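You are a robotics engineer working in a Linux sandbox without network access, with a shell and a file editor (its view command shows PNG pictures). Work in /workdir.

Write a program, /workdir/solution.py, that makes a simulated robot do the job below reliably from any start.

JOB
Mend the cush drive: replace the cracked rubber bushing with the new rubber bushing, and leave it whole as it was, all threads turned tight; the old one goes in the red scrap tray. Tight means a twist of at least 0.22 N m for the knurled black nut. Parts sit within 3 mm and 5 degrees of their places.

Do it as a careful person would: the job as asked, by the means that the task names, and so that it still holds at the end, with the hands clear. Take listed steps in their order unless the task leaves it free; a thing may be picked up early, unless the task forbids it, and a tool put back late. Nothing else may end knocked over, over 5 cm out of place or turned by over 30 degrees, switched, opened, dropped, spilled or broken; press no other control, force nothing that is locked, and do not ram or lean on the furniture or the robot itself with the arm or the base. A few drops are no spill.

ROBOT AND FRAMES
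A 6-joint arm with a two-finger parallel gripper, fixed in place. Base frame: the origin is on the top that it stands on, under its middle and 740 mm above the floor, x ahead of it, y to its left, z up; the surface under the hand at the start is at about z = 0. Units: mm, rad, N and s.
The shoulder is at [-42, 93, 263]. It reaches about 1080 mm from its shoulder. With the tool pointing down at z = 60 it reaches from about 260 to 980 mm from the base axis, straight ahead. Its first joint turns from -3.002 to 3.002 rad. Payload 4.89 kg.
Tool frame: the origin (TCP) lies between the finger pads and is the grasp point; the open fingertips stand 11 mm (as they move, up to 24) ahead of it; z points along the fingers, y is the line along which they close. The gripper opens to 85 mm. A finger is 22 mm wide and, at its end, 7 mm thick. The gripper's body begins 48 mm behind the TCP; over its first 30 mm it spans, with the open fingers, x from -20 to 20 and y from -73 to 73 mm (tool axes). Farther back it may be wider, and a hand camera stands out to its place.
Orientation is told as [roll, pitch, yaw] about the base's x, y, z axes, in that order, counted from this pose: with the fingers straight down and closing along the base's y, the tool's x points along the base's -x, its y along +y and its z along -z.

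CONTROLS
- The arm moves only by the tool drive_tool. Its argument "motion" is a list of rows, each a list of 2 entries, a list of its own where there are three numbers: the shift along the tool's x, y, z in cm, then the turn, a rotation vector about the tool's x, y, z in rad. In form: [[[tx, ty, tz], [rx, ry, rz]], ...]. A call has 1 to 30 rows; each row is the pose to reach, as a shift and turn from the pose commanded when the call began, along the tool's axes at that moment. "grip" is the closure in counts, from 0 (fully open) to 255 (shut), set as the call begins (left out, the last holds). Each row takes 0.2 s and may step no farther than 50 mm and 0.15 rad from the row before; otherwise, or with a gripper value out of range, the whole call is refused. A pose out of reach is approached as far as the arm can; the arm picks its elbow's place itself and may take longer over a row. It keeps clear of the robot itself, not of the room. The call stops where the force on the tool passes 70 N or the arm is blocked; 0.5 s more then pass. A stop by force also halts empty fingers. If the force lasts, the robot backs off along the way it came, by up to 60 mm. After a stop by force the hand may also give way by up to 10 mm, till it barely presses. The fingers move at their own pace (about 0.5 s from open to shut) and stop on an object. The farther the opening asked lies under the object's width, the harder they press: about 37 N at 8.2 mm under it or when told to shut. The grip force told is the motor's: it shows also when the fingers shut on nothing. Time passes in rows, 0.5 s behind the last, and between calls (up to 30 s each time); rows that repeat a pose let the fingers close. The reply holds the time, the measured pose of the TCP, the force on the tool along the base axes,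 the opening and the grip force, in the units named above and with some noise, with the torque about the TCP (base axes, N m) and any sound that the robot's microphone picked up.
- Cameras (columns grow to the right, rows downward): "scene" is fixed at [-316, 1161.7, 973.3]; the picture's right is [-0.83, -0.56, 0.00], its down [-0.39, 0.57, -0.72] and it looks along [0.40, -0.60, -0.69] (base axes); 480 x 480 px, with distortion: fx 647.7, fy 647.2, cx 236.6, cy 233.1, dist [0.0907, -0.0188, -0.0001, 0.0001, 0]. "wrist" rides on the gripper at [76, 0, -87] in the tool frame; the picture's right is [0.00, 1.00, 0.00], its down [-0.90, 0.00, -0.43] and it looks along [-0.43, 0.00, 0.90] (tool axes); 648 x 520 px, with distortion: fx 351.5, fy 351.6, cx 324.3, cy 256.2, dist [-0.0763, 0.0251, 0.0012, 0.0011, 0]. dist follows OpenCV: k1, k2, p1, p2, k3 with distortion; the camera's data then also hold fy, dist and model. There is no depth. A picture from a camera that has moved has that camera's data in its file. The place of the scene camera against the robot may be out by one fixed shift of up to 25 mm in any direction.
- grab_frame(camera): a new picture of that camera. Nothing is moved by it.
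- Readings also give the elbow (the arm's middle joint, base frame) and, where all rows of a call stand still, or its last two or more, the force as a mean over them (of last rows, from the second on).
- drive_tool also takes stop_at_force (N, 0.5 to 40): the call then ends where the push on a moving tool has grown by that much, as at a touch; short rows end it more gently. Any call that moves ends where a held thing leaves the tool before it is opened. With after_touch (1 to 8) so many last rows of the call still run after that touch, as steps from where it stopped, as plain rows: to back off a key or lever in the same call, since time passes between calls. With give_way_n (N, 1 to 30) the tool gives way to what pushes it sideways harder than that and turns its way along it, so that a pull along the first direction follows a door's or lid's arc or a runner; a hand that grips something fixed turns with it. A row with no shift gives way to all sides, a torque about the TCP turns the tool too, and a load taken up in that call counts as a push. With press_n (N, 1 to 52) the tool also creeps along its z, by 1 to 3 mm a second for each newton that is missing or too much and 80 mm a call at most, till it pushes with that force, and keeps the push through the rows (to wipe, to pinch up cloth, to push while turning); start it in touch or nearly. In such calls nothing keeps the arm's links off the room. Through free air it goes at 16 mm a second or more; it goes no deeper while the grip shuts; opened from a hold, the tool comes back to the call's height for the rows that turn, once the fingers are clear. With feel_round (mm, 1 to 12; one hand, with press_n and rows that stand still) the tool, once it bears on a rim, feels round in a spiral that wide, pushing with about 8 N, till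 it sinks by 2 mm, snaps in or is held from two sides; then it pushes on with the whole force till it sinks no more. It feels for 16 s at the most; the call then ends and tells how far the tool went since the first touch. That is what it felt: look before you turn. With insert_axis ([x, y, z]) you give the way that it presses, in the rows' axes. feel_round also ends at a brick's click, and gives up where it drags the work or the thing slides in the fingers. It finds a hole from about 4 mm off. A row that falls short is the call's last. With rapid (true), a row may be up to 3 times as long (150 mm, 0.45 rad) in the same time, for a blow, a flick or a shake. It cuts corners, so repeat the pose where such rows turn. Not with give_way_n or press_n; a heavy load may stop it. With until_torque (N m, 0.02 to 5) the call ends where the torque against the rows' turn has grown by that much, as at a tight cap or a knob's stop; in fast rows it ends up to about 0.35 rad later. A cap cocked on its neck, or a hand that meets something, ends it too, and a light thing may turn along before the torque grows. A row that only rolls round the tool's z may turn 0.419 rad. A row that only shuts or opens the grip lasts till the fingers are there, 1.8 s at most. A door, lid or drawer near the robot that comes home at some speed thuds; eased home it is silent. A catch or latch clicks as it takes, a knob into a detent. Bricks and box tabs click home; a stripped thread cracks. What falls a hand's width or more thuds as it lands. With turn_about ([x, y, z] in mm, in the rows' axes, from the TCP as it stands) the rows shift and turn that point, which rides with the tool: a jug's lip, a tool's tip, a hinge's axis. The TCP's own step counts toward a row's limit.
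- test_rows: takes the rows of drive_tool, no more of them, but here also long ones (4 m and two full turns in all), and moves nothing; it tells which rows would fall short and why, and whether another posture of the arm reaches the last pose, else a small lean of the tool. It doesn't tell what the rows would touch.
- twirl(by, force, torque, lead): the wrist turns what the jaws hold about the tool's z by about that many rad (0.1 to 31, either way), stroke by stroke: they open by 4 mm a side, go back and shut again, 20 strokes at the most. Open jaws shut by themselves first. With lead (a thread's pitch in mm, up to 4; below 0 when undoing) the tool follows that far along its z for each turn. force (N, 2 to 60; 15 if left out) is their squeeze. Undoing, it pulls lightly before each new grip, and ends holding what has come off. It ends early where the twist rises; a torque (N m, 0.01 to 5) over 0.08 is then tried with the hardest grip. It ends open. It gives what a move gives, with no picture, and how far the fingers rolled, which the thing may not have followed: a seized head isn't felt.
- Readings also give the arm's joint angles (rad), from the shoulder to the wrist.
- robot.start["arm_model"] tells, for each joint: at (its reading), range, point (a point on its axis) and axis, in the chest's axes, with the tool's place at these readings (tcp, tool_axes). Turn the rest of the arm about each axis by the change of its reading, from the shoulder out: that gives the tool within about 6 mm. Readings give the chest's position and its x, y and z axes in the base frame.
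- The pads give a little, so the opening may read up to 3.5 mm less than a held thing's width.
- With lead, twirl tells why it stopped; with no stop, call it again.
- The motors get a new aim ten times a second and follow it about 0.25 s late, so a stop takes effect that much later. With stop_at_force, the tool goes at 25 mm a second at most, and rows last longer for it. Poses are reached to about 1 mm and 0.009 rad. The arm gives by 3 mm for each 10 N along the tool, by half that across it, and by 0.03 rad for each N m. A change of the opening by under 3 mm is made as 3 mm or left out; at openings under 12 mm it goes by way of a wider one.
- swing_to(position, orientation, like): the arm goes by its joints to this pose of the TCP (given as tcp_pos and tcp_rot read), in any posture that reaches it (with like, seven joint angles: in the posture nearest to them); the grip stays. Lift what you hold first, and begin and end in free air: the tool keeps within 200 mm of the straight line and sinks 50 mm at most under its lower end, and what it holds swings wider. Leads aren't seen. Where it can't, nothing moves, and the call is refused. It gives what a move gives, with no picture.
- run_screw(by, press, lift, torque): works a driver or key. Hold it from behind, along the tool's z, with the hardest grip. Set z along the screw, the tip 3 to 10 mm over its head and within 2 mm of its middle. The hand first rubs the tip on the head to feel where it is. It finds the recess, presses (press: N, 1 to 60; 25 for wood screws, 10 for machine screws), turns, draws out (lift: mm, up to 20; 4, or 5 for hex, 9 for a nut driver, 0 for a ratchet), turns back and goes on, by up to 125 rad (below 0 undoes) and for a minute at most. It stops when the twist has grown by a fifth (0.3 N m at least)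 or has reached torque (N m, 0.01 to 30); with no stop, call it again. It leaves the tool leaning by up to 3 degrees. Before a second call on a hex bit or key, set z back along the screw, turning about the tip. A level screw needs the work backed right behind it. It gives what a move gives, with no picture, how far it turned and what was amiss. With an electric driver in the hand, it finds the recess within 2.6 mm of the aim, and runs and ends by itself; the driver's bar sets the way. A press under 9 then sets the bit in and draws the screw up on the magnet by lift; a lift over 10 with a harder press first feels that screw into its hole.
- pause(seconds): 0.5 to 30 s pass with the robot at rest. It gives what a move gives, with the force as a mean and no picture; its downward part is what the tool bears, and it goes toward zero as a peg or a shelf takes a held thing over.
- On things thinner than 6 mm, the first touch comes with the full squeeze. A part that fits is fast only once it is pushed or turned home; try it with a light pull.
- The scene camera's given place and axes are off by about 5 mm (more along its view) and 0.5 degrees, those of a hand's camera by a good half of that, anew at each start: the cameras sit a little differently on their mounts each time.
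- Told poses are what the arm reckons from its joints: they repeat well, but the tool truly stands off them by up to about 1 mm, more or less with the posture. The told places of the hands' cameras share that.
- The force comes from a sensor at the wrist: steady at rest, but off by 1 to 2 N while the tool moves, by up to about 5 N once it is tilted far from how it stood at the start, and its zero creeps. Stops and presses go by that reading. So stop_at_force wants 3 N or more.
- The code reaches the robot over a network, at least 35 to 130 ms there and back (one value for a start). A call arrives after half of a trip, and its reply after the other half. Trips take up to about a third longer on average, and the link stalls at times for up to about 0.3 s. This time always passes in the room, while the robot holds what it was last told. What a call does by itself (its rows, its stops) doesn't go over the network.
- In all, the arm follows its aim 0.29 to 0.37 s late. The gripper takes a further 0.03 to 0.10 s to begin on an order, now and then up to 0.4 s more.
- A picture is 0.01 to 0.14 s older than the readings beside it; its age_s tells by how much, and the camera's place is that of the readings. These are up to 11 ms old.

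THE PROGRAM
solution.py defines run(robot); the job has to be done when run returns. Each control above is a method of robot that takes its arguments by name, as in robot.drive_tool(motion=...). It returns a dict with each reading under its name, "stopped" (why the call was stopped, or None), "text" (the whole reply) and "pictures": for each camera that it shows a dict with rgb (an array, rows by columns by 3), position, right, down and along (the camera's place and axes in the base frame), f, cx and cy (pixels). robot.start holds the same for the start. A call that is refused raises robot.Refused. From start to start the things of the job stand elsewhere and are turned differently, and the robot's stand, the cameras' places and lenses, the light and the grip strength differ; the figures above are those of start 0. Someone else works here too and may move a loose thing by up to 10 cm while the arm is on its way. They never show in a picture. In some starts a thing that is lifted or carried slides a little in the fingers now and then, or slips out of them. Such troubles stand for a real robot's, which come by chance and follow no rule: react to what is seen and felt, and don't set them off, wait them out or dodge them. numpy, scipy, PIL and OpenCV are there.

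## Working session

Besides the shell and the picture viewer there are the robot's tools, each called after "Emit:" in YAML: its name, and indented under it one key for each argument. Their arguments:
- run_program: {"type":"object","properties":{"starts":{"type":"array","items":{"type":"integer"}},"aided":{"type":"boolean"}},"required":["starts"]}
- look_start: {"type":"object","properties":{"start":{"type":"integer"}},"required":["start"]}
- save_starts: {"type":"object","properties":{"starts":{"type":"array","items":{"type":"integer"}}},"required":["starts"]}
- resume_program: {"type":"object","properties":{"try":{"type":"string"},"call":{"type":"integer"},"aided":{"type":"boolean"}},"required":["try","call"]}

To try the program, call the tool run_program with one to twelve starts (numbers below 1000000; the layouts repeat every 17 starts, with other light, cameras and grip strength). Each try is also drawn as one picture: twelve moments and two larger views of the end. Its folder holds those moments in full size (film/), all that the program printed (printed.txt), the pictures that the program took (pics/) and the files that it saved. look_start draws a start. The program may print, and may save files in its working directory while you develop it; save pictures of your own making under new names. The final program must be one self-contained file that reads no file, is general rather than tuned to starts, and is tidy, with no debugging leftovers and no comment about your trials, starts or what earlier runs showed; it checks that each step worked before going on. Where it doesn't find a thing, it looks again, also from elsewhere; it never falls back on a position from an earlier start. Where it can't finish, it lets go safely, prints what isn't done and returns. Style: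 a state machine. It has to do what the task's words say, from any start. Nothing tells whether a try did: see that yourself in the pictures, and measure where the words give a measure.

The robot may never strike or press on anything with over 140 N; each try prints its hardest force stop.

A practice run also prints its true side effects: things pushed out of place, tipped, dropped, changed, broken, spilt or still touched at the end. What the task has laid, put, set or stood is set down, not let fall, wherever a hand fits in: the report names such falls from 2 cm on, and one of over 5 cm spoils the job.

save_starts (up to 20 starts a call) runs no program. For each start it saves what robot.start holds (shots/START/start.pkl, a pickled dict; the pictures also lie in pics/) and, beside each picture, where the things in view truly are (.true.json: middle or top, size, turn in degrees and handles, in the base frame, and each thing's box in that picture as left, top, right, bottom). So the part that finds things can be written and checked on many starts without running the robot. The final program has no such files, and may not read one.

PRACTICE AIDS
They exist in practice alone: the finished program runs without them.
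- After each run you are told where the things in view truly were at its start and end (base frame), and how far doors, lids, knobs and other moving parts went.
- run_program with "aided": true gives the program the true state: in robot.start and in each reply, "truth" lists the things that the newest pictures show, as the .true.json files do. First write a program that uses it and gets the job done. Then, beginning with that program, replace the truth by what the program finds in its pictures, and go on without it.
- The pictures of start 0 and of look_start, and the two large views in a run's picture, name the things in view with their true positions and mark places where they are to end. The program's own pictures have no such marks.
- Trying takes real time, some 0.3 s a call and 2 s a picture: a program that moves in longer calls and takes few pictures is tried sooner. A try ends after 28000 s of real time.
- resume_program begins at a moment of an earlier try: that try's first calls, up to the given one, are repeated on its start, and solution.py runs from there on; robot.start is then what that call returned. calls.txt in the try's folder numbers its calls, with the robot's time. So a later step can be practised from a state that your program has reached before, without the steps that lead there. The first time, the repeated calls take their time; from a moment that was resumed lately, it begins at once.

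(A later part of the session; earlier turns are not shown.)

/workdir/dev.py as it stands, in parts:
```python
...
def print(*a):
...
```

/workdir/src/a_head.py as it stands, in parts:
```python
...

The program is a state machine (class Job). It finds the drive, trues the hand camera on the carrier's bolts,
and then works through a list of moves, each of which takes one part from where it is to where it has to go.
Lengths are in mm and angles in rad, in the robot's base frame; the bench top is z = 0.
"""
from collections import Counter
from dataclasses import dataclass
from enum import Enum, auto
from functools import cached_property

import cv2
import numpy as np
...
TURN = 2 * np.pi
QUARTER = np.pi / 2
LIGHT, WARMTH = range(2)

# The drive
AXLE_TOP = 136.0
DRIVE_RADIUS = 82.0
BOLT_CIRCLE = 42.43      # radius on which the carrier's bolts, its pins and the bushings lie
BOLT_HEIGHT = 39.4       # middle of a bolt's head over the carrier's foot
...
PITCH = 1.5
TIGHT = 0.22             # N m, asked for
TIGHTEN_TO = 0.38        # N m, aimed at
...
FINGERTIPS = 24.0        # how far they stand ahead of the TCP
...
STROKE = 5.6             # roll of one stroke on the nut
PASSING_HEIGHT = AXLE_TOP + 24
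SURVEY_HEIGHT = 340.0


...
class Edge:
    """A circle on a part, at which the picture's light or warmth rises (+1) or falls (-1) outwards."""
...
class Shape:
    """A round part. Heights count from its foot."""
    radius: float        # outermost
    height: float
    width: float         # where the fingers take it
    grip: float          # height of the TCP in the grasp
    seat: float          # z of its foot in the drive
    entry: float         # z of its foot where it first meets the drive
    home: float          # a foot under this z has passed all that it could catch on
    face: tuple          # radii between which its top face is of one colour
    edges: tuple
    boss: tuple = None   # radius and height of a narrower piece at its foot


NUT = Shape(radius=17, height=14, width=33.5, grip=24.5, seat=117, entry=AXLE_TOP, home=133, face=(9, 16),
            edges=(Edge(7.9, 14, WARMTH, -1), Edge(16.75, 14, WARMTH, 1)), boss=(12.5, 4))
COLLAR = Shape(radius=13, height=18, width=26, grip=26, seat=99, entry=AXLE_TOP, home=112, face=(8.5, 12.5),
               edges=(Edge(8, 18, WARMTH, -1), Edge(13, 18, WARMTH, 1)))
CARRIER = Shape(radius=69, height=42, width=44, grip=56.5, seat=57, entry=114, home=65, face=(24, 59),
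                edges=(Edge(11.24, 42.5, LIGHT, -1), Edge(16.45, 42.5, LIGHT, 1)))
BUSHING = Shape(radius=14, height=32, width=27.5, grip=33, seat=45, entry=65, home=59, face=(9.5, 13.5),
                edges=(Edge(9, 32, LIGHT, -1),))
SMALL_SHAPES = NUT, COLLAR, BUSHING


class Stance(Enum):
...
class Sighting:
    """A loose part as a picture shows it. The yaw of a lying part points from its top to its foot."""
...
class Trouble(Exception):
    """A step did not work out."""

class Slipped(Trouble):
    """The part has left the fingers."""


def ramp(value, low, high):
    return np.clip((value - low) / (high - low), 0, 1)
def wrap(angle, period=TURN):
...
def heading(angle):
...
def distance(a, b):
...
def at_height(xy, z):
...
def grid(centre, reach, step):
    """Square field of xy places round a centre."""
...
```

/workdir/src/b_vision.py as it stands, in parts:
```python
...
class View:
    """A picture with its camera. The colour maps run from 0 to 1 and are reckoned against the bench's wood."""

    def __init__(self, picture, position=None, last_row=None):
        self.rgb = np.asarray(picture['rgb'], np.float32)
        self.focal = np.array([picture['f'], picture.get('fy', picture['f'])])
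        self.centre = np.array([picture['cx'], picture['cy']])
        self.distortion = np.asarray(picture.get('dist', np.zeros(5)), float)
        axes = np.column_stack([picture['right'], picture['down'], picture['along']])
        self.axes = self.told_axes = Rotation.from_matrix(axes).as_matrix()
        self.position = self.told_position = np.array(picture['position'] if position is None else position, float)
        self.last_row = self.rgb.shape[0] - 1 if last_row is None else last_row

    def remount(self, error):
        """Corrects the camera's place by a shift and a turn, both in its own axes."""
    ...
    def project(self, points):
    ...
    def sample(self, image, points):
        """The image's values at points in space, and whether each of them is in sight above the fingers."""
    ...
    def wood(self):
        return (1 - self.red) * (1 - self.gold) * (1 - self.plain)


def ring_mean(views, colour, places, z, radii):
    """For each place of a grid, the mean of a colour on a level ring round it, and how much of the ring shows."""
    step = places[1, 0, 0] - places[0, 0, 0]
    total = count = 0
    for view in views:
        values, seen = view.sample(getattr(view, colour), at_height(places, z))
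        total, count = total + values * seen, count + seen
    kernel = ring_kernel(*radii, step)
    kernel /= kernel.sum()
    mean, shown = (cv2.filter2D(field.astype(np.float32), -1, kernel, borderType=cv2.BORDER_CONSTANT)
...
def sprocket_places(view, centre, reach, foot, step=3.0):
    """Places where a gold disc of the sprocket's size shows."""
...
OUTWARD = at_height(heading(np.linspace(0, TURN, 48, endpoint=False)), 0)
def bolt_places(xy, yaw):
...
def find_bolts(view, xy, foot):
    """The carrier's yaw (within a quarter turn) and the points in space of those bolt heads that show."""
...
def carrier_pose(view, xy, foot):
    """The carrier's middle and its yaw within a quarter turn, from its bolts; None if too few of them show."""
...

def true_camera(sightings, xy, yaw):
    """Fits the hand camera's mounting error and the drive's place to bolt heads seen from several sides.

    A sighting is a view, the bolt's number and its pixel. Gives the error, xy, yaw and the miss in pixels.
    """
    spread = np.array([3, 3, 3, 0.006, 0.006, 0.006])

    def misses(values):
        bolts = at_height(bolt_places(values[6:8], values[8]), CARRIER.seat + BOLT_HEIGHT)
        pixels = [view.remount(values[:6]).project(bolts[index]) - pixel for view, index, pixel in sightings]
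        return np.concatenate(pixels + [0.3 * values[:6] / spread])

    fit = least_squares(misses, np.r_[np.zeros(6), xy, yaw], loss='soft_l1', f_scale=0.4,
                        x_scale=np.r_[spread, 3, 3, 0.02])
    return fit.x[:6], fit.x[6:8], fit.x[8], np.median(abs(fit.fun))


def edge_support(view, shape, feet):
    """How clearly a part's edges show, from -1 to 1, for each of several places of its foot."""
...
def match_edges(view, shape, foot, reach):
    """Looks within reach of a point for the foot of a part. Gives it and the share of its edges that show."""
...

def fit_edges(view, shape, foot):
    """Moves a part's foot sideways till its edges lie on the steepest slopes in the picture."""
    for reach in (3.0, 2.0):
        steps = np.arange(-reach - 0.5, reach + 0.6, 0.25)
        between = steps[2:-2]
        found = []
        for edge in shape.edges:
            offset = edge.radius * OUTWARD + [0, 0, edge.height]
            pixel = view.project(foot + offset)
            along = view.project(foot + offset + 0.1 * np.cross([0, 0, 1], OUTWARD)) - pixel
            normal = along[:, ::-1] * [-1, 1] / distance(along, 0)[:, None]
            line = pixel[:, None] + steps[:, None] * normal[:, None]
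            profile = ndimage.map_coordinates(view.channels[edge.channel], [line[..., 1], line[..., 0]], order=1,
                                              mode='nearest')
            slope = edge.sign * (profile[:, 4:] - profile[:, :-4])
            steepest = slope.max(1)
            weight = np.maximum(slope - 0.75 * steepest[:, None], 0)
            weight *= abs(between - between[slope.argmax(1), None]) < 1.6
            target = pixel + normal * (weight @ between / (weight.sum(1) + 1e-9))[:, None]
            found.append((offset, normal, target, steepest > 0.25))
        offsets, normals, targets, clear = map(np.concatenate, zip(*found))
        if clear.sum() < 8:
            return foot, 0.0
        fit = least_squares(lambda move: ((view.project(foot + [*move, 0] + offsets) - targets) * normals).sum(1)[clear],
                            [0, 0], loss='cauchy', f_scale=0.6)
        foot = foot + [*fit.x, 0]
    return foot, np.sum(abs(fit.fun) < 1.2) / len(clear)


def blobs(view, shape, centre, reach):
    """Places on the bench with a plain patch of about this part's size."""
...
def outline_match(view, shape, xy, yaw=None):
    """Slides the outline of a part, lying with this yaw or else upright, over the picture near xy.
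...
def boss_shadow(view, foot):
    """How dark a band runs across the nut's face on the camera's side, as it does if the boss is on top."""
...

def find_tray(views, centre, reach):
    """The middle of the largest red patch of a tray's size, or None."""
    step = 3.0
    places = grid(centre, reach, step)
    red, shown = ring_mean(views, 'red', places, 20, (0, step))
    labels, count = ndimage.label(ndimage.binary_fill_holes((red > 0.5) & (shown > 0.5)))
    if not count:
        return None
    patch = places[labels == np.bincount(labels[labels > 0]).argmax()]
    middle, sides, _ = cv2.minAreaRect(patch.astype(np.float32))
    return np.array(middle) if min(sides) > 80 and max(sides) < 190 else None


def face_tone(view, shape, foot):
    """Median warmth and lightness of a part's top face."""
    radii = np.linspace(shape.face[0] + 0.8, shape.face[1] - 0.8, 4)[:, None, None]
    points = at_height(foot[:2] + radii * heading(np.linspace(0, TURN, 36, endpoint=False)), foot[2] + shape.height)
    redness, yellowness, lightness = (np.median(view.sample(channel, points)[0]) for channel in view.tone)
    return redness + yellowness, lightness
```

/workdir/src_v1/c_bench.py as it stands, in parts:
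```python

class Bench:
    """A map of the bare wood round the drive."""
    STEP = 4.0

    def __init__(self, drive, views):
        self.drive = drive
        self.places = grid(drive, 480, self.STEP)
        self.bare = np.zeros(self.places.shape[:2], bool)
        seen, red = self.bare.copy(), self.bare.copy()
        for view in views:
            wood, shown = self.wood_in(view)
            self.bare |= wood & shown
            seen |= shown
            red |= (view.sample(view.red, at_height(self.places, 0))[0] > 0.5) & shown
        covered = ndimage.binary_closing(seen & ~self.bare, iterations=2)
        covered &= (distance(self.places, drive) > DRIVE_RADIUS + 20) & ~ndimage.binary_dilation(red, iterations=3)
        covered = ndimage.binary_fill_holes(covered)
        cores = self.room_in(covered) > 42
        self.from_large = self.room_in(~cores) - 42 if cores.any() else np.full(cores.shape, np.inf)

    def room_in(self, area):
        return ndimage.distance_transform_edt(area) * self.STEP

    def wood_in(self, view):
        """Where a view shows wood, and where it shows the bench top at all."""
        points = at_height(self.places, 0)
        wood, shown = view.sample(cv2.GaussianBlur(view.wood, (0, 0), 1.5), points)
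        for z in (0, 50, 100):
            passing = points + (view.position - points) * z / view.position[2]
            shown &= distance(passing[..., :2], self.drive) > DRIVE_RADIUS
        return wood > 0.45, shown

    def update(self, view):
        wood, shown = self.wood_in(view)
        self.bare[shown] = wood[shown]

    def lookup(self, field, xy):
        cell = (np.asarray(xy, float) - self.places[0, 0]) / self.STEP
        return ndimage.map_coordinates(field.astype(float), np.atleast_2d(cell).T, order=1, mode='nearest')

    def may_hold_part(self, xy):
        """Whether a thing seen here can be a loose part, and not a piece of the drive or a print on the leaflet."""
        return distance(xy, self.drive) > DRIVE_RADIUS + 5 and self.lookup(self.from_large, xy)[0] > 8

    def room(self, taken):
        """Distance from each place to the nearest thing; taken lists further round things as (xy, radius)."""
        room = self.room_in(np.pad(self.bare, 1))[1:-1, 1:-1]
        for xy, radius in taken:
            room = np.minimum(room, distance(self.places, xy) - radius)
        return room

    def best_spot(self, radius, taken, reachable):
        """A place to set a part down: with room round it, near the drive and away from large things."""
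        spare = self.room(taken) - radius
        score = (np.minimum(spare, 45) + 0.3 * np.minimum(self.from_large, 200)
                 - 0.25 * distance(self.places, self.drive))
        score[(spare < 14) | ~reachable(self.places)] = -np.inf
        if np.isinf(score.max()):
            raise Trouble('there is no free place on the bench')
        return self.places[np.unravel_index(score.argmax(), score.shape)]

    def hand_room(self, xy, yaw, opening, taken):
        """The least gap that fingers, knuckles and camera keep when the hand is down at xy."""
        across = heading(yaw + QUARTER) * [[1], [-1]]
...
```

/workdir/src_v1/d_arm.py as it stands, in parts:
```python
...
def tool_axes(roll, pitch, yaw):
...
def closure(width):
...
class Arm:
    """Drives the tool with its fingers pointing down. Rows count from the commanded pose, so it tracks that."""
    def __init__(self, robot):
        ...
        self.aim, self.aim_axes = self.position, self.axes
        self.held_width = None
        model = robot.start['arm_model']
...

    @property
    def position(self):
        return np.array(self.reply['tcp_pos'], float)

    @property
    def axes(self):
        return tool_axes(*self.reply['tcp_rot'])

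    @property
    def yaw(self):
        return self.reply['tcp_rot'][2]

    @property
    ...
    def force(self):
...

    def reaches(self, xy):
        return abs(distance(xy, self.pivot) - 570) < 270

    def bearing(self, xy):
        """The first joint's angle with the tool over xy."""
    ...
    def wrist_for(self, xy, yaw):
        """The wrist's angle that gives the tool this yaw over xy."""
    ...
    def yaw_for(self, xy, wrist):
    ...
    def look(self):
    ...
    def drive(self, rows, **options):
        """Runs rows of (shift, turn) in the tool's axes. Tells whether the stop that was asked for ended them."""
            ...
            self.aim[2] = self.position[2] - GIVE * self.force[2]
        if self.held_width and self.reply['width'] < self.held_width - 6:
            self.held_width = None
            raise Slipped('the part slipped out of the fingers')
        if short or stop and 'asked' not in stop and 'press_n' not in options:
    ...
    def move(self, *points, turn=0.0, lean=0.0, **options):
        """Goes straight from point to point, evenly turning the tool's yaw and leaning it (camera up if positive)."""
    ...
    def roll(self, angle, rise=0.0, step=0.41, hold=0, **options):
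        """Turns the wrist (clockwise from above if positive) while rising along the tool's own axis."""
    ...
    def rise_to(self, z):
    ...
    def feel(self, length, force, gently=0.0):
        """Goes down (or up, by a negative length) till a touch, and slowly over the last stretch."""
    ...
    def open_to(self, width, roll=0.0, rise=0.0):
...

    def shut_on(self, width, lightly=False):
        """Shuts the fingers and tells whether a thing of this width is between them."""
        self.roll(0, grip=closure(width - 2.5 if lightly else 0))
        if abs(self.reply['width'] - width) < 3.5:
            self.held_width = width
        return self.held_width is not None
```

```bash
cd /workdir; for s in 8 9 14 16; do python3 - <<E
import json,re
T={}
for l in open('runs/018_start$s/trace.txt'):
    m=re.match(r'\s+(\d+) t\S+ (\d+)r (.*?) p\[.*F(\[.*?\]) T(\S+) w(\S+)(.*)',l)
    if m: T[int(m[1])]=m.groups()[1:]
L=[json.loads(l) for l in open('runs/018_start$s/moves.jsonl')]
k=[i for i,l in enumerate(L) if l['state']=='TIGHTEN'][0]
print($s)
for l in L[k-3:]:
    print(l['n'],l['state'][:5],l['tcp'][2],round(l['rot'][2]*57.3,1),l['truth'].get('knurled black nut'),*[x[:30] for x in T[l['n']]])
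E
done; cat runs/018_start16/printed.txt
```

```text
8
177 SCREW 143.1 100.1 [[421.0, -357.0, 125.0], -162.0, 0] 15 {'grip': 119} [-0.6,0.0,-0.1] 0.0 45.1   
178 SCREW 143.0 100.2 [[421.0, -357.0, 125.0], -162.0, 0] 2 {'grip': 162} [-0.36,-0.15,0.08] -0.02 33.6   
179 SCREW 141.8 -141.6 [[421.0, -357.0, 124.0], -38.0, 0] 14 {'until_torque': 0.12} [-0.2,0.0,0.4] -0.31 33.1  TORQUE 
180 TIGHT 141.7 -59.0 [[421.0, -357.0, 124.0], -38.0, 0] 5 {'grip': 119} [-0.4,-0.2,0.1] -0.01 45.6   
181 TIGHT 141.8 -58.9 [[421.0, -357.0, 124.0], -38.0, 0] 2 {'grip': 255} [0.14,0.26,0.39] 0.1 33.1   
182 TIGHT 141.7 -60.7 [[421.0, -357.0, 124.0], -39.0, 0] 3  [-0.65,-0.06,-0.04] 0.4 33.6   
183 TIGHT 141.7 -61.5 [[421.0, -357.0, 124.0], -39.0, 0] 2 {'grip': 119} [-0.57,0.0,-0.08] -0.01 45.6   
184 FINIS 215.2 -61.5 [[421.0, -357.0, 124.0], -39.0, 0] 3  [-0.1,0.2,0.0] 0.0 45.6   
186 FINIS 339.9 -61.5 [[421.0, -357.0, 124.0], -39.0, 0] 4  [-0.3,-0.1,-0.2] -0.02 45.6   
9
191 SCREW 143.1 113.1 [[534.0, -315.0, 125.0], 86.0, 0] 15 {'grip': 119} [-0.5,-0.1,0.0] 0.0 45.9   
192 SCREW 143.2 113.1 [[534.0, -315.0, 125.0], 86.0, 0] 2 {'grip': 162} [-0.65,-0.05,0.45] 0.01 34.0   
193 SCREW 142.3 -140.6 [[534.0, -315.0, 124.0], -151.0, 0] 14 {'until_torque': 0.12} [-0.5,1.1,1.1] 0.0 33.3  TORQUE 
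194 TIGHT 142.2 -43.8 [[534.0, -315.0, 124.0], -151.0, 0] 5 {'grip': 119} [-0.2,0.7,0.4] 0.0 45.5   
195 TIGHT 142.3 -43.9 [[534.0, -315.0, 124.0], -151.0, 0] 2 {'grip': 255} [-0.39,0.47,0.57] 0.11 32.9   
196 TIGHT 142.3 -45.5 [[534.0, -315.0, 124.0], -151.0, 0] 3  [-0.53,0.0,0.38] 0.34 32.9   
197 TIGHT 142.2 -47.6 [[534.0, -315.0, 124.0], -151.0, 0] 3  [-0.67,-0.06,0.42] 0.45 32.9   
198 TIGHT 142.2 -48.4 [[534.0, -315.0, 124.0], -151.0, 0] 2 {'grip': 119} [-0.49,0.21,0.06] -0.01 44.8   
199 FINIS 214.9 -48.4 [[534.0, -315.0, 124.0], -151.0, 0] 3  [-0.2,0.5,0.3] -0.03 45.1   
201 FINIS 340.3 -48.4 [[534.0, -315.0, 124.0], -151.0, 0] 4  [-0.2,0.2,-0.1] -0.01 45.1   
14
175 SCREW 143.9 -154.0 [[357.0, 491.0, 125.0], 8.0, 0] 15 {'grip': 119} [-0.1,-0.6,-0.8] 0.01 45.1   
176 SCREW 144.1 -154.2 [[357.0, 491.0, 125.0], 8.0, 0] 2 {'grip': 162} [-0.47,-0.15,0.87] -0.01 33.3   
177 SCREW 142.2 -32.1 [[357.0, 491.0, 124.0], 132.0, 0] 14 {'until_torque': 0.12} [0.9,-1.0,-0.1] -0.25 32.9  TORQUE 
178 TIGHT 142.7 45.8 [[357.0, 491.0, 124.0], 132.0, 0] 5 {'grip': 119} [-0.3,-0.2,-0.8] 0.0 45.5   
179 TIGHT 142.8 45.9 [[357.0, 491.0, 124.0], 132.0, 0] 2 {'grip': 255} [-0.26,0.2,-0.41] -0.19 34.0   
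180 TIGHT 142.7 44.2 [[357.0, 491.0, 124.0], 132.0, 0] 3  [0.63,-0.5,-0.12] 0.34 34.0   
181 TIGHT 142.7 41.9 [[357.0, 491.0, 124.0], 132.0, 0] 3  [0.73,-1.16,-0.65] 0.19 34.0   
182 TIGHT 142.7 39.5 [[357.0, 491.0, 124.0], 132.0, 0] 3  [0.67,-1.13,-0.84] 0.27 34.0   
183 TIGHT 142.6 37.1 [[357.0, 491.0, 124.0], 132.0, 0] 3  [0.63,-0.18,-0.7] 0.02 34.0   
184 TIGHT 142.6 34.6 [[357.0, 491.0, 124.0], 132.0, 0] 3  [0.48,-0.13,-0.37] 0.01 33.7   
185 TIGHT 142.6 32.4 [[357.0, 491.0, 124.0], 132.0, 0] 3  [0.6,-1.22,-0.87] 0.14 33.7   
186 TIGHT 142.6 29.7 [[357.0, 491.0, 124.0], 132.0, 0] 3  [0.39,-0.96,-0.25] 0.07 33.3   
187 TIGHT 142.6 27.9 [[357.0, 491.0, 124.0], 132.0, 0] 3  [0.63,-0.85,-0.65] 0.24 32.9   
188 TIGHT 142.6 25.9 [[357.0, 491.0, 124.0], 132.0, 0] 3  [0.75,-0.96,-0.3] 0.35 32.9   
189 TIGHT 142.6 23.9 [[357.0, 491.0, 124.0], 131.0, 0] 3  [0.18,-1.47,-0.57] 0.61 33.3   
190 TIGHT 142.5 22.9 [[357.0, 491.0, 124.0], 131.0, 0] 2 {'grip': 119} [-0.16,-0.54,-0.58] 0.01 45.1   
191 FINIS 215.9 22.9 [[357.0, 491.0, 124.0], 131.0, 0] 3  [0.2,-0.6,-0.3] -0.01 45.1   
193 FINIS 340.5 22.9 [[357.0, 491.0, 124.0], 131.0, 0] 4  [0.6,-0.4,-0.7] -0.01 45.1   
16
172 SCREW 143.2 -137.9 [[205.0, 550.0, 125.0], 5.0, 0] 15 {'grip': 119} [0.2,0.1,-0.3] 0.0 45.2   
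173 SCREW 143.3 -138.0 [[205.0, 550.0, 125.0], 5.0, 0] 2 {'grip': 162} [0.35,-0.23,0.18] 0.01 33.6   
174 SCREW 141.8 -17.2 [[205.0, 550.0, 124.0], 146.0, 0] 14 {'until_torque': 0.12} [0.2,0.2,0.0] 0.01 32.8  TORQUE 
175 TIGHT 141.7 62.2 [[205.0, 550.0, 124.0], 147.0, 0] 5 {'grip': 119} [-0.2,0.2,0.2] 0.03 45.5   
176 TIGHT 141.8 62.3 [[205.0, 550.0, 124.0], 147.0, 0] 2 {'grip': 255} [0.23,0.09,0.35] 0.0 33.6   
177 TIGHT 141.8 60.0 [[205.0, 550.0, 124.0], 145.0, 0] 3  [0.19,-0.04,0.17] 0.03 33.6   
178 TIGHT 141.8 57.9 [[205.0, 550.0, 124.0], 143.0, 0] 3  [0.36,-0.01,0.12] 0.03 33.6   
179 TIGHT 141.8 55.4 [[205.0, 550.0, 124.0], 140.0, 0] 3  [0.32,0.1,-0.03] 0.05 33.6   
180 TIGHT 141.8 53.4 [[205.0, 550.0, 124.0], 138.0, 0] 3  [0.22,0.08,0.31] 0.04 33.6   
181 TIGHT 141.8 50.7 [[205.0, 550.0, 124.0], 135.0, 0] 3  [-0.09,0.01,0.06] 0.03 33.6   
182 TIGHT 141.7 48.8 [[205.0, 550.0, 124.0], 133.0, 0] 3  [0.06,-0.05,0.38] 0.01 33.6   
183 TIGHT 141.7 46.5 [[205.0, 550.0, 124.0], 131.0, 0] 3  [0.16,-0.06,0.28] 0.21 33.6   
184 TIGHT 141.7 44.4 [[205.0, 550.0, 124.0], 129.0, 0] 3  [0.28,0.11,0.15] 0.35 33.6   
185 TIGHT 141.6 42.4 [[205.0, 550.0, 124.0], 129.0, 0] 3  [0.37,0.04,0.19] 0.34 33.9   
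186 TIGHT 141.3 39.6 [[205.0, 550.0, 124.0], 128.0, 0] 3  [0.61,0.55,0.05] 0.25 33.9   
187 TIGHT 141.3 37.5 [[205.0, 550.0, 124.0], 128.0, 0] 3  [0.08,-0.05,-1.85] 0.23 33.9   
188 TIGHT 141.3 35.2 [[205.0, 550.0, 124.0], 128.0, 0] 3  [0.42,0.17,-1.95] 0.27 33.9   
189 TIGHT 141.2 32.9 [[205.0, 550.0, 124.0], 128.0, 0] 3  [0.1,0.09,-1.78] 0.22 33.6   
190 TIGHT 141.2 30.5 [[205.0, 550.0, 124.0], 128.0, 0] 3  [-0.13,-0.17,-1.98] 0.06 33.6   
191 TIGHT 141.2 28.0 [[205.0, 550.0, 124.0], 128.0, 0] 3  [-0.1,-0.03,-1.86] 0.07 33.1   
192 TIGHT 141.3 25.7 [[205.0, 550.0, 124.0], 128.0, 0] 3  [0.33,0.32,-1.65] 0.06 33.1   
193 TIGHT 141.4 23.8 [[205.0, 550.0, 124.0], 128.0, 0] 3  [-1.03,-1.04,-1.35] 0.26 32.8   
194 TIGHT 141.5 21.8 [[205.0, 550.0, 124.0], 128.0, 0] 3  [0.71,0.17,-1.82] 0.29 32.8   
195 TIGHT 141.6 19.4 [[205.0, 550.0, 124.0], 126.0, 0] 3  [0.15,0.17,-1.68] 0.39 32.8   
196 TIGHT 141.7 18.8 [[205.0, 550.0, 124.0], 126.0, 0] 2 {'grip': 119} [0.03,0.11,-0.55] 0.0 45.2   
197 FINIS 215.5 18.8 [[205.0, 550.0, 124.0], 126.0, 0] 3  [-0.1,0.1,-0.1] 0.0 45.2   
199 FINIS 340.4 18.8 [[205.0, 550.0, 124.0], 126.0, 0] 4  [0.2,0.1,-0.3] 0.0 45.2   
The cush drive is mended.
```

```bash
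cd /workdir; python3 - <<'E'
import re
h=open('src/a_head.py').read()
h=h.replace('''The program is a state machine (class Job). It finds the drive, trues the hand camera on the carrier's bolts,
and then works through a list of moves, each of which takes one part from where it is to where it has to go.
''','''The program is a state machine (class Job). It finds the drive, trues the hand camera on the carrier's bolts,
and then works through a list of moves, each of which takes one part from where it is to where it has to go.
After every move, and after every mishap, it looks all round the drive to see where that part really is.
''')
h=h.replace('from collections import Counter\n','').replace('from functools import cached_property\n','from functools import cached_property\nfrom itertools import chain\n')
h=h.replace('''LIGHT, WARMTH = range(2)
''','''EVERY_WAY = np.linspace(0, TURN, 24, endpoint=False)
LIGHT, WARMTH = range(2)
''')
h=h.replace('''DRIVE_RADIUS = 82.0
''','''POCKET_RIM = 65.0
DRIVE_RADIUS = 82.0
PLATE_RADIUS = 125.0     # takes in the corners of its base plate
''')
h=h.replace('''PASSING_HEIGHT = AXLE_TOP + 24
SURVEY_HEIGHT = 340.0
''','''OVER_THE_DRIVE = AXLE_TOP + 24 + FINGERTIPS
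LOOKOUT_HEIGHT = 340.0
LOOKOUTS = ((215, -2.6), (215, -0.5), (215, 1.6),      # the TCP's height over the drive, and the wrist's angle
            (LOOKOUT_HEIGHT, 2.6), (LOOKOUT_HEIGHT, 0.5), (LOOKOUT_HEIGHT, -1.6))
''')
h=h.replace('entry=65,','entry=POCKET_RIM,').replace('SMALL_SHAPES = NUT, COLLAR, BUSHING\n','')
h=h.replace('''    edges: tuple
    boss: tuple = None   # radius and height of a narrower piece at its foot
''','''    edges: tuple
    pale: bool = False
    boss: tuple = None   # radius and height of a narrower piece at its foot

    @property
    def opening(self):
        return self.width + 12
''')
h=h.replace("edges=(Edge(8, 18, WARMTH, -1), Edge(13, 18, WARMTH, 1)))","edges=(Edge(8, 18, WARMTH, -1), Edge(13, 18, WARMTH, 1)), pale=True)")
h=h.replace('''class Slipped(Trouble):
    """The part has left the fingers."""


''','')
open('src/a_head.py','w').write(h)

v=open('src/b_vision.py').read()
v=v.replace('''        self.last_row = self.rgb.shape[0] - 1 if last_row is None else last_row
''','''        self.last_row = self.rgb.shape[0] - 1
        self.change = None
''').replace('def __init__(self, picture, position=None, last_row=None):','def __init__(self, picture, position=None):')
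v=v.replace('''        return (1 - self.red) * (1 - self.gold) * (1 - self.plain)
''','''        return (1 - self.red) * (1 - self.gold) * (1 - self.plain)

    def compare(self, before, point, vacated):
        """Maps what has come into the picture since an earlier one from the same place, outside a vacated body."""
        column, row = self.project(point) - before.project(point)
        old, new = ndimage.shift(before.tone, (0, row, column), order=1, mode='nearest'), np.array(self.tone)
        beyond = np.maximum(new - ndimage.maximum_filter(old, (1, 3, 3)), ndimage.minimum_filter(old, (1, 3, 3)) - new)
        change = ramp(np.max([beyond[0], beyond[1], 0.4 * beyond[2]], 0), 0.08, 0.2) * (1 - self.red) * (1 - self.gold)
        self.change = change.astype(np.float32)
        if vacated is not None:
            cv2.fillConvexPoly(self.change, cv2.convexHull(self.project(vacated).round().astype(np.int32)), 0)
''')
v=v.replace('''def fit_edges(view''','''def on_seat(views, shape, seat):
    """The height of the foot of a part that is on its seat, home or not; None if it is not there."""
    feet = np.stack([at_height(grid(seat, 2, 1.0), z) for z in np.arange(shape.seat - 3, shape.entry + 3, 0.5)])
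    support = np.mean([edge_support(view, shape, feet) for view in views], 0)
    print('dbg seat', round(support.max(), 2), feet[np.unravel_index(support.argmax(), support.shape)] - [*seat, shape.seat])
    return feet[..., 2].flat[support.argmax()] if support.max() > 0.4 else None


def fit_edges(view''')
i=v.index('def find_tray')
v=v[:i]+'''def face_tone(view, shape, foot):
    """Median warmth and lightness of a part's top face."""
    radii = np.linspace(shape.face[0] + 0.8, shape.face[1] - 0.8, 4)[:, None, None]
    return tone_at(view, at_height(foot[:2] + radii * heading(EVERY_WAY), foot[2] + shape.height))


def tone_at(view, points):
    redness, yellowness, lightness = (np.median(view.sample(channel, points)[0]) for channel in view.tone)
    return redness + yellowness, lightness


def make_out(view, shape, xy):
    """How the small part near xy stands or lies on the bench; None if the thing there is something else."""
    foot, share = match_edges(view, shape, at_height(xy, 0), 16)
    if share > 0.6:
        inverted = shape is NUT and boss_shadow(view, foot) > 0.27
        sighting = Sighting(foot[:2], Stance.INVERTED if inverted else Stance.UPRIGHT)
        warmth, lightness = face_tone(view, shape, foot)
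    else:
        matches = [(*outline_match(view, shape, xy, yaw), yaw) for yaw in np.linspace(0, TURN, 36, endpoint=False)]
        match, middle, yaw = max(matches, key=lambda candidate: candidate[0])
        sighting = Sighting(middle, Stance.LYING, yaw) if match > 0.6 else None
        warmth, lightness = tone_at(view, at_height(grid(middle, 4, 1.0), 2 * shape.radius - 1))
        print('dbg lying', round(match, 2))
    print('dbg make_out', round(share, 2), round(warmth, 2), round(lightness, 2), sighting)
    return sighting if warmth < -0.1 and (lightness > -0.1) == shape.pale else None


def find_stray(views, drive):
    """The middle of a small thing that has come into the compared views, on the drive or beside it; or None."""
    best, middle = 0.35, None
    for z in range(12, 125, 6):
        places = grid(drive, 400 if z < 20 else DRIVE_RADIUS + 45, 3.0)
        inside, shown = ring_mean(views, 'change', places, z, (0, 14))
        outside, _ = ring_mean(views, 'change', places, z, (26, 36))
        score = (inside - outside) * (shown > 0.9) * (z < 20 or distance(places, drive) < DRIVE_RADIUS + 15)
        if score.max() > best:
            best, middle = score.max(), at_height(places[np.unravel_index(score.argmax(), score.shape)], z)
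    print('dbg stray', round(best, 2), middle)
    return middle


def find_tray(views, centre, reach):
    """The corners of the largest red patch, if it has a tray's size; else None."""
    step = 3.0
    places = grid(centre, reach, step)
    red, shown = ring_mean(views, 'red', places, 20, (0, step))
    labels, count = ndimage.label(ndimage.binary_fill_holes((red > 0.5) & (shown > 0.5)))
    if not count:
        return None
    box = cv2.minAreaRect(places[labels == np.bincount(labels[labels > 0]).argmax()].astype(np.float32))
    return cv2.boxPoints(box) if min(box[1]) > 80 and max(box[1]) < 190 else None


def inset(corners, xy):
    """How far a place lies inside an outline; below 0 if it is outside."""
    return -np.inf if corners is None else cv2.pointPolygonTest(corners, (float(xy[0]), float(xy[1])), True)
'''
open('src/b_vision.py','w').write(v)

open('src/c_bench.py','w').write('''

class Bench:
    """A map of the bench round the drive: where its wood is bare, and how far it is to large things."""
    STEP = 4.0

    def __init__(self, drive, views):
        self.drive = drive
        self.places = grid(drive, 520, self.STEP)
        self.bare, self.red, gold, seen = np.zeros((4, *self.places.shape[:2]), bool)
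        points = at_height(self.places, 0)
        for view in views:
            wood, shown = view.sample(cv2.GaussianBlur(view.wood, (0, 0), 1.5), points)
            for z in (0, 50, 100):
                passing = points + (view.position - points) * z / view.position[2]
                shown &= distance(passing[..., :2], drive) > DRIVE_RADIUS
            seen |= shown
            self.bare |= shown & (wood > 0.45)
            self.red |= shown & (view.sample(view.red, points)[0] > 0.5)
            gold |= shown & (view.sample(view.gold, points)[0] > 0.5)
        covered = ndimage.binary_closing(seen & ~self.bare, iterations=2)
        covered &= (distance(self.places, drive) > DRIVE_RADIUS + 20) & ~ndimage.binary_dilation(self.red, iterations=3)
        cores = self.room_in(ndimage.binary_fill_holes(covered & ~ndimage.binary_dilation(gold))) > 42
        self.from_large = self.room_in(~cores) - 42 if cores.any() else np.full(cores.shape, 1000.0)

    def room_in(self, area):
        """For each place, the distance to the edge of an area."""
        return ndimage.distance_transform_edt(area) * self.STEP

    def lookup(self, field, xy):
        cells = (np.atleast_2d(xy) - self.places[0, 0]) / self.STEP
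        return ndimage.map_coordinates(field, np.moveaxis(cells, -1, 0), order=1, mode='nearest')

    def may_hold_part(self, xy):
        """Whether a thing seen here can be a loose part, and not a piece of the drive or a print on the leaflet."""
        return distance(xy, self.drive) > DRIVE_RADIUS + 5 and self.lookup(self.from_large, xy)[0] > 8

    def best_spot(self, radius, reachable, taken=()):
        """A place to set a part down, near the drive and away from large things and the taken (xy, radius)."""
        room = self.room_in(np.pad(self.bare, 1))[1:-1, 1:-1]
        for xy, other in taken:
            room = np.minimum(room, distance(self.places, xy) - other)
        away = distance(self.places, self.drive)
        score = np.minimum(room - radius, 45) + 0.3 * np.minimum(self.from_large, 200) - 0.25 * away
        score[(room < radius + 14) | (away < 150) | ~reachable(self.places)] = -np.inf
        if np.isinf(score.max()):
            raise Trouble('there is no free place on the bench')
        return self.places[np.unravel_index(score.argmax(), score.shape)]

    def hand_gaps(self, xy, radius, yaws, opening, lean):
        """For each yaw, the gaps that fingers, knuckles, camera and wrist keep with the hand down on a part at xy."""
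        along, across = heading(yaws)[:, None], heading(yaws + QUARTER)[:, None] * [[1], [-1]]
        fingers, knuckles = xy + across * (opening / 2 + 4), xy + across * (opening / 2 + 22)
        camera = xy - along * (76 * np.cos(lean) - 87 * np.sin(lean))
        wrist = xy + along * np.sin(lean) * [[100], [220]]
        room = self.room_in(self.bare | self.red | (distance(self.places, xy) < radius + 10))
        gaps = [self.lookup(room, fingers) - 12]
        for points, size in (knuckles, 12), (camera, 15), (wrist, 45):
            gaps += [distance(points, self.drive) - DRIVE_RADIUS - size, self.lookup(self.from_large, points) + 10 - size]
        return np.concatenate(gaps, 1)
''')

a=open('src/d_arm.py').read()
a=a.replace('''    def reaches(self, xy):
        return abs(distance(xy, self.pivot) - 570) < 270
''','''    @property
    def width(self):
        return self.reply['width']

    def reaches(self, xy):
        return abs(distance(xy, self.pivot) - 575) < 310

    def reaches_easily(self, xy):
        return abs(distance(xy, self.pivot) - 560) < 250
''')
a=a.replace("raise Slipped('the part slipped out of the fingers')","raise Trouble('the part slipped out of the fingers')")
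a=a.replace("self.reply['width'] < self.held_width - 6","self.width < self.held_width - 6")
a=a.replace('''    def shut_on(self, width, lightly=False):
        """Shuts the fingers and tells whether a thing of this width is between them."""
        self.roll(0, grip=closure(width - 2.5 if lightly else 0))
        if abs(self.reply['width'] - width) < 3.5:
            self.held_width = width
''','''    def shut_on(self, width, give_or_take=3.5, lightly=False):
        """Shuts the fingers and tells whether a thing of this width is between them."""
        self.roll(0, grip=closure(width - 2.5 if lightly else 0))
        if abs(self.width - width) < give_or_take:
            self.held_width = width - give_or_take
''').replace("self.width < self.held_width - 6","self.width < self.held_width - 2.5")
a=a.replace('held_width','least_width').replace('''        self.least_width = None
        model''','''        self.least_width = None    # while a part is held: the opening that it needs at the least
        model''').replace("return self.least_width is not None","return self.holding").replace('''    def reaches(self, xy):''','''    @property
    def holding(self):
        return self.least_width is not None

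    def reaches(self, xy):''').replace("if self.least_width and self.width","if self.holding and self.width")
open('src/d_arm.py','w').write(a)
E
cat > src/e_job.py <<'E'


# ---------------------------------------------------------------------------------------------------- the job

class Place(Enum):
    HOME = 'home in the drive'
    PERCHED = 'on its seat, but not home'
    BENCH = 'on the bench'
    TRAY = 'in the scrap tray'
    ASTRAY = 'wherever it has fallen'
    HAND = 'in the hand'
    LOST = 'out of sight'


class State(Enum):
    FIND_DRIVE = auto()
    TRUE_CAMERA = auto()
    SURVEY = auto()
    NEXT_MOVE = auto()
    FIND_CRACKED = auto()
    FIND_TRAY = auto()
    SEARCH = auto()
    UNSCREW = auto()
    TAKE_OUT = auto()
    PICK_UP = auto()
    FISH_OUT = auto()
    TIP_OVER = auto()
    PARK = auto()
    SCRAP = auto()
    FIT = auto()
    START_THREAD = auto()
    TIGHTEN = auto()
    REVIEW = auto()
    RECOVER = auto()
    GIVE_UP = auto()
    DONE = auto()


@dataclass(eq=False)
class Part:
    name: str
    shape: Shape
    place: Place = Place.HOME
    xy: np.ndarray = None      # where it was last seen or let go
    foot: float = 0.0
    yaw: float = 0.0
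    stance: Stance = Stance.UPRIGHT
    tries: int = 0


class Job:
    MOST_TRIES = 24            # reviews and mishaps, for each part

    def __init__(self, robot):
        self.robot = robot
        self.arm = Arm(robot)
        self.nut = Part('nut', NUT)
        self.collar = Part('collar', COLLAR)
        self.carrier = Part('sprocket carrier', CARRIER)
        self.cracked = Part('cracked bushing', BUSHING)
        self.new = Part('new bushing', BUSHING, Place.LOST)
        self.parts = [self.nut, self.collar, self.carrier, self.cracked, self.new]
        self.moves = [(self.nut, Place.BENCH), (self.collar, Place.BENCH), (self.carrier, Place.BENCH),
                      (self.cracked, Place.TRAY), (self.new, Place.HOME), (self.carrier, Place.HOME),
                      (self.collar, Place.HOME), (self.nut, Place.HOME)]
        self.lookout = self.axle = self.drive_yaw = self.pocket = self.tray = self.bench = None
        self.views = []            # from the last look round the drive
        self.views_before = []     # the same from before the present move
        self.snags = []            # places where a finger met something during the present move
        self.hang = 0.0            # how far the held part's foot is under the TCP
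        self.held_yaw = 0.0        # the held part's yaw less the tool's
        self.nut_is_tight = False

    def run(self, state=State.FIND_DRIVE):
        while state is not State.DONE:
            try:
                state = getattr(self, state.name.lower())()
            except (Trouble, self.robot.Refused) as trouble:
                print(f'{state.name} ({self.part.name}): {trouble}')
                self.part.tries += 1
                if state is State.GIVE_UP:
                    state = State.DONE
                elif self.bench is None or self.part.tries > self.MOST_TRIES + 4:
                    state = State.GIVE_UP
                else:
                    state = State.RECOVER

    # Choosing ways, places and yaws

    @property
    def part(self):
        return self.moves[0][0]

    @property
    def goal(self):
        return self.moves[0][1]

    @property
    def seat(self):
        return self.pocket if self.part.shape is BUSHING else self.axle

    @property
    def held_foot(self):
        return self.arm.position[2] - self.hang

    def go(self, xy, z, yaw):
        """Goes to a pose by a way that clears the drive, carrying a load no higher than it has to."""
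        arm = self.arm
        gap = distance(np.linspace(arm.position[:2], xy, 50), self.axle).min()
        if distance(arm.position[:2], xy) < 15 and abs(wrap(yaw - arm.yaw)) < 0.3:
            clear = 0
        elif not arm.holding:
            clear = OVER_THE_DRIVE
        elif gap > 135 + 60 * (self.part is self.carrier):
            clear = self.hang + 50
        elif gap > 38 and self.part.shape is BUSHING and self.part.stance is Stance.UPRIGHT:
            clear = self.hang + BUSHING.seat + BUSHING.height + 8
        else:
            clear = self.hang + AXLE_TOP + 14
        arm.go(xy, z, yaw, clear)

    def free_spot(self):
        """A place on the bench for the present part, leaving the best one to the carrier."""
        reachable = self.arm.reaches_easily
        taken = [(part.xy, part.shape.radius + 5) for part in self.parts
                 if part.place is Place.BENCH and part is not self.part]
        if self.part is self.carrier:
            return self.bench.best_spot(CARRIER.radius, reachable, taken)
        if self.cracked.place is Place.HOME and self.carrier.place is Place.HOME:
            taken.append((self.bench.best_spot(CARRIER.radius, reachable, taken), CARRIER.radius + 5))
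        return self.bench.best_spot(28, reachable, taken)

    def in_range(self, xy, yaws, margin=0.15):
        return abs(self.arm.wrist_for(xy, yaws)) < self.arm.wrist_range - margin

    def easiest(self, xy, yaws):
        """Of several yaws, the one within the wrist's range that takes the least turning."""
        return yaws[np.argmin(abs(self.arm.wrist_for(xy, yaws) - self.arm.wrist) - 10 * self.in_range(xy, yaws))]

    def hand_gaps(self, xy, yaws, opening, lean=0.0, foot=0.0):
        """For each yaw, the gaps that the hand keeps to the things round a part at xy."""
        fingers = xy + heading(yaws + QUARTER)[:, None] * [[1], [-1]] * (opening / 2 + 4)
        posts = [(self.axle, 20)] + [(snag, 4) for snag in self.snags]
        if self.part.shape is BUSHING:
            posts += [(pocket, BUSHING.radius) for pocket in bolt_places(self.axle, self.drive_yaw)
                      if distance(pocket, self.pocket) > 1]
        gaps = [distance(fingers, post) - radius - 12 for post, radius in posts]
        gaps.append([[abs(inset(self.tray, finger)) - 14 for finger in pair] for pair in fingers])
        if foot < 35:
            gaps.append(self.bench.hand_gaps(xy, self.part.shape.radius, yaws, opening, lean))
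        return np.concatenate(gaps, 1)

    def roomiest(self, xy, yaws, opening, lean=0.0, foot=0.0):
        """Of several yaws for the hand at a part, the easiest among those that leave it the most room."""
        gaps = np.minimum(self.hand_gaps(xy, yaws, opening, lean, foot), 25)
        room = gaps.sum(1) + gaps.min(1) + 1000 * self.in_range(xy, yaws)
        return self.easiest(xy, yaws[room > room.max() - 4])

    def seat_yaw(self):
        """The tool's yaw for taking the present part out of the drive or putting it in."""
        part = self.part
        if part.shape is BUSHING:
            inward = self.axle - self.pocket
            return np.arctan2(inward[1], inward[0])
        if part is self.carrier:
            if part.place is Place.HAND:
                return self.drive_yaw - self.held_yaw
            return self.easiest(self.axle, part.yaw + QUARTER * np.arange(4))
        return self.arm.yaw_for(self.axle, -STROKE / 2) if part is self.nut else self.arm.yaw

    def pick_yaw(self, xy):
        """The tool's yaw for taking the present part from the bench."""
        yaws = self.arm.yaw + EVERY_WAY
        if self.part is self.carrier:
            turns = QUARTER * np.arange(4)
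            yaws = self.part.yaw + turns[self.in_range(self.axle, self.drive_yaw + turns)]
        return self.roomiest(xy, yaws, self.part.shape.opening)

    # Looking

    def look_from(self, xy, z, yaw):
        self.arm.go(xy, z, yaw, OVER_THE_DRIVE)
        return self.arm.look()

    def look_round(self):
        self.arm.rise_to(OVER_THE_DRIVE)
        self.arm.open_to(85)
        return [self.look_from(self.lookout, z, self.arm.yaw_for(self.lookout, wrist)) for z, wrist in LOOKOUTS]

    def look_farther(self):
        """Yields views of the bench from all round the drive, and takes them into its map."""
        views = list(self.views)
        for angle in EVERY_WAY[::4]:
            xy = self.arm.within_reach(self.axle + 220 * heading(angle))
            for _ in range(2):
                yaw = self.easiest(xy, self.arm.yaw + np.array([QUARTER, -QUARTER]))
                views.append(self.look_from(xy, LOOKOUT_HEIGHT, yaw))
            self.bench = Bench(self.axle, views)
            yield from views[-2:]

    def take_stock(self, views):
        self.views, self.bench = views, Bench(self.axle, views)
        self.tray = find_tray(views, self.axle, 450)

    def sightings(self, view, part, centre, reach):
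        """Yields the places where a view shows the part on the bench, the nearest to the centre first."""
        carrier = part is self.carrier
        places = sprocket_places(view, centre, reach, 0) if carrier else blobs(view, part.shape, centre, reach)
        others = [other for other in self.parts if other is not part and other.place is Place.BENCH]
        for xy in sorted(places, key=lambda place: distance(place, centre)):
            if not self.bench.may_hold_part(xy) or not self.arm.reaches(xy):
                continue
            if carrier:
                xy, yaw = carrier_pose(view, xy, 0) or (xy, np.nan)
                yield Sighting(xy, yaw=part.yaw + wrap(yaw - part.yaw, QUARTER))
            elif inset(self.tray, xy) < 0 and all(distance(xy, other.xy) > other.shape.radius for other in others):
                yield from filter(None, [make_out(view, part.shape, xy)])

    def inspect(self, xy):
        """Looks closely at the bench for the present part, and follows it till it shows right under the hand."""
        part = self.part
        for _ in range(4):
            yaw = self.pick_yaw(xy)
            self.go(xy, part.shape.height + (135 if part is self.carrier else 85), yaw)
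            seen = next(self.sightings(self.arm.look(), part, xy, 125), None)
            if seen is None:
                break
            moved, xy = distance(seen.xy, xy), seen.xy
            if not np.isnan(seen.yaw):
                part.xy, part.foot, part.yaw, part.stance = xy, 0.0, seen.yaw, seen.stance
                if moved < 10:
                    part.place = Place.BENCH
                    return True
        return False

    def locate(self):
        """Works out from the last look round where the present part is."""
        part, shape = self.part, self.part.shape
        foot = on_seat(self.views, shape, self.seat)
        if foot is not None:
            home = foot < shape.seat + 2.5 and (part is not self.nut or self.nut_is_tight)
            part.place, part.xy, part.foot = Place.HOME if home else Place.PERCHED, self.seat, foot
            part.stance = Stance.UPRIGHT
            return
        part.place = Place.LOST
        if part is self.carrier:
            return
        vacated = None
        if self.goal is not Place.HOME:
            ends = [[*self.seat, shape.seat], [*self.seat, shape.seat + shape.height + 1]]
            vacated = np.concatenate([end + (shape.radius + 1) * OUTWARD for end in ends])
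        for view, before in zip(self.views, self.views_before):
            view.compare(before, at_height(self.axle, 60), vacated)
            if part is not self.cracked:
                view.change *= 1 - view.wood
        middle = find_stray(self.views, self.axle)
        if middle is None or not self.arm.reaches(middle[:2]):
            return
        xy, in_tray = middle[:2], inset(self.tray, middle) > 5
        in_the_open = distance(xy, self.axle) > PLATE_RADIUS and not in_tray
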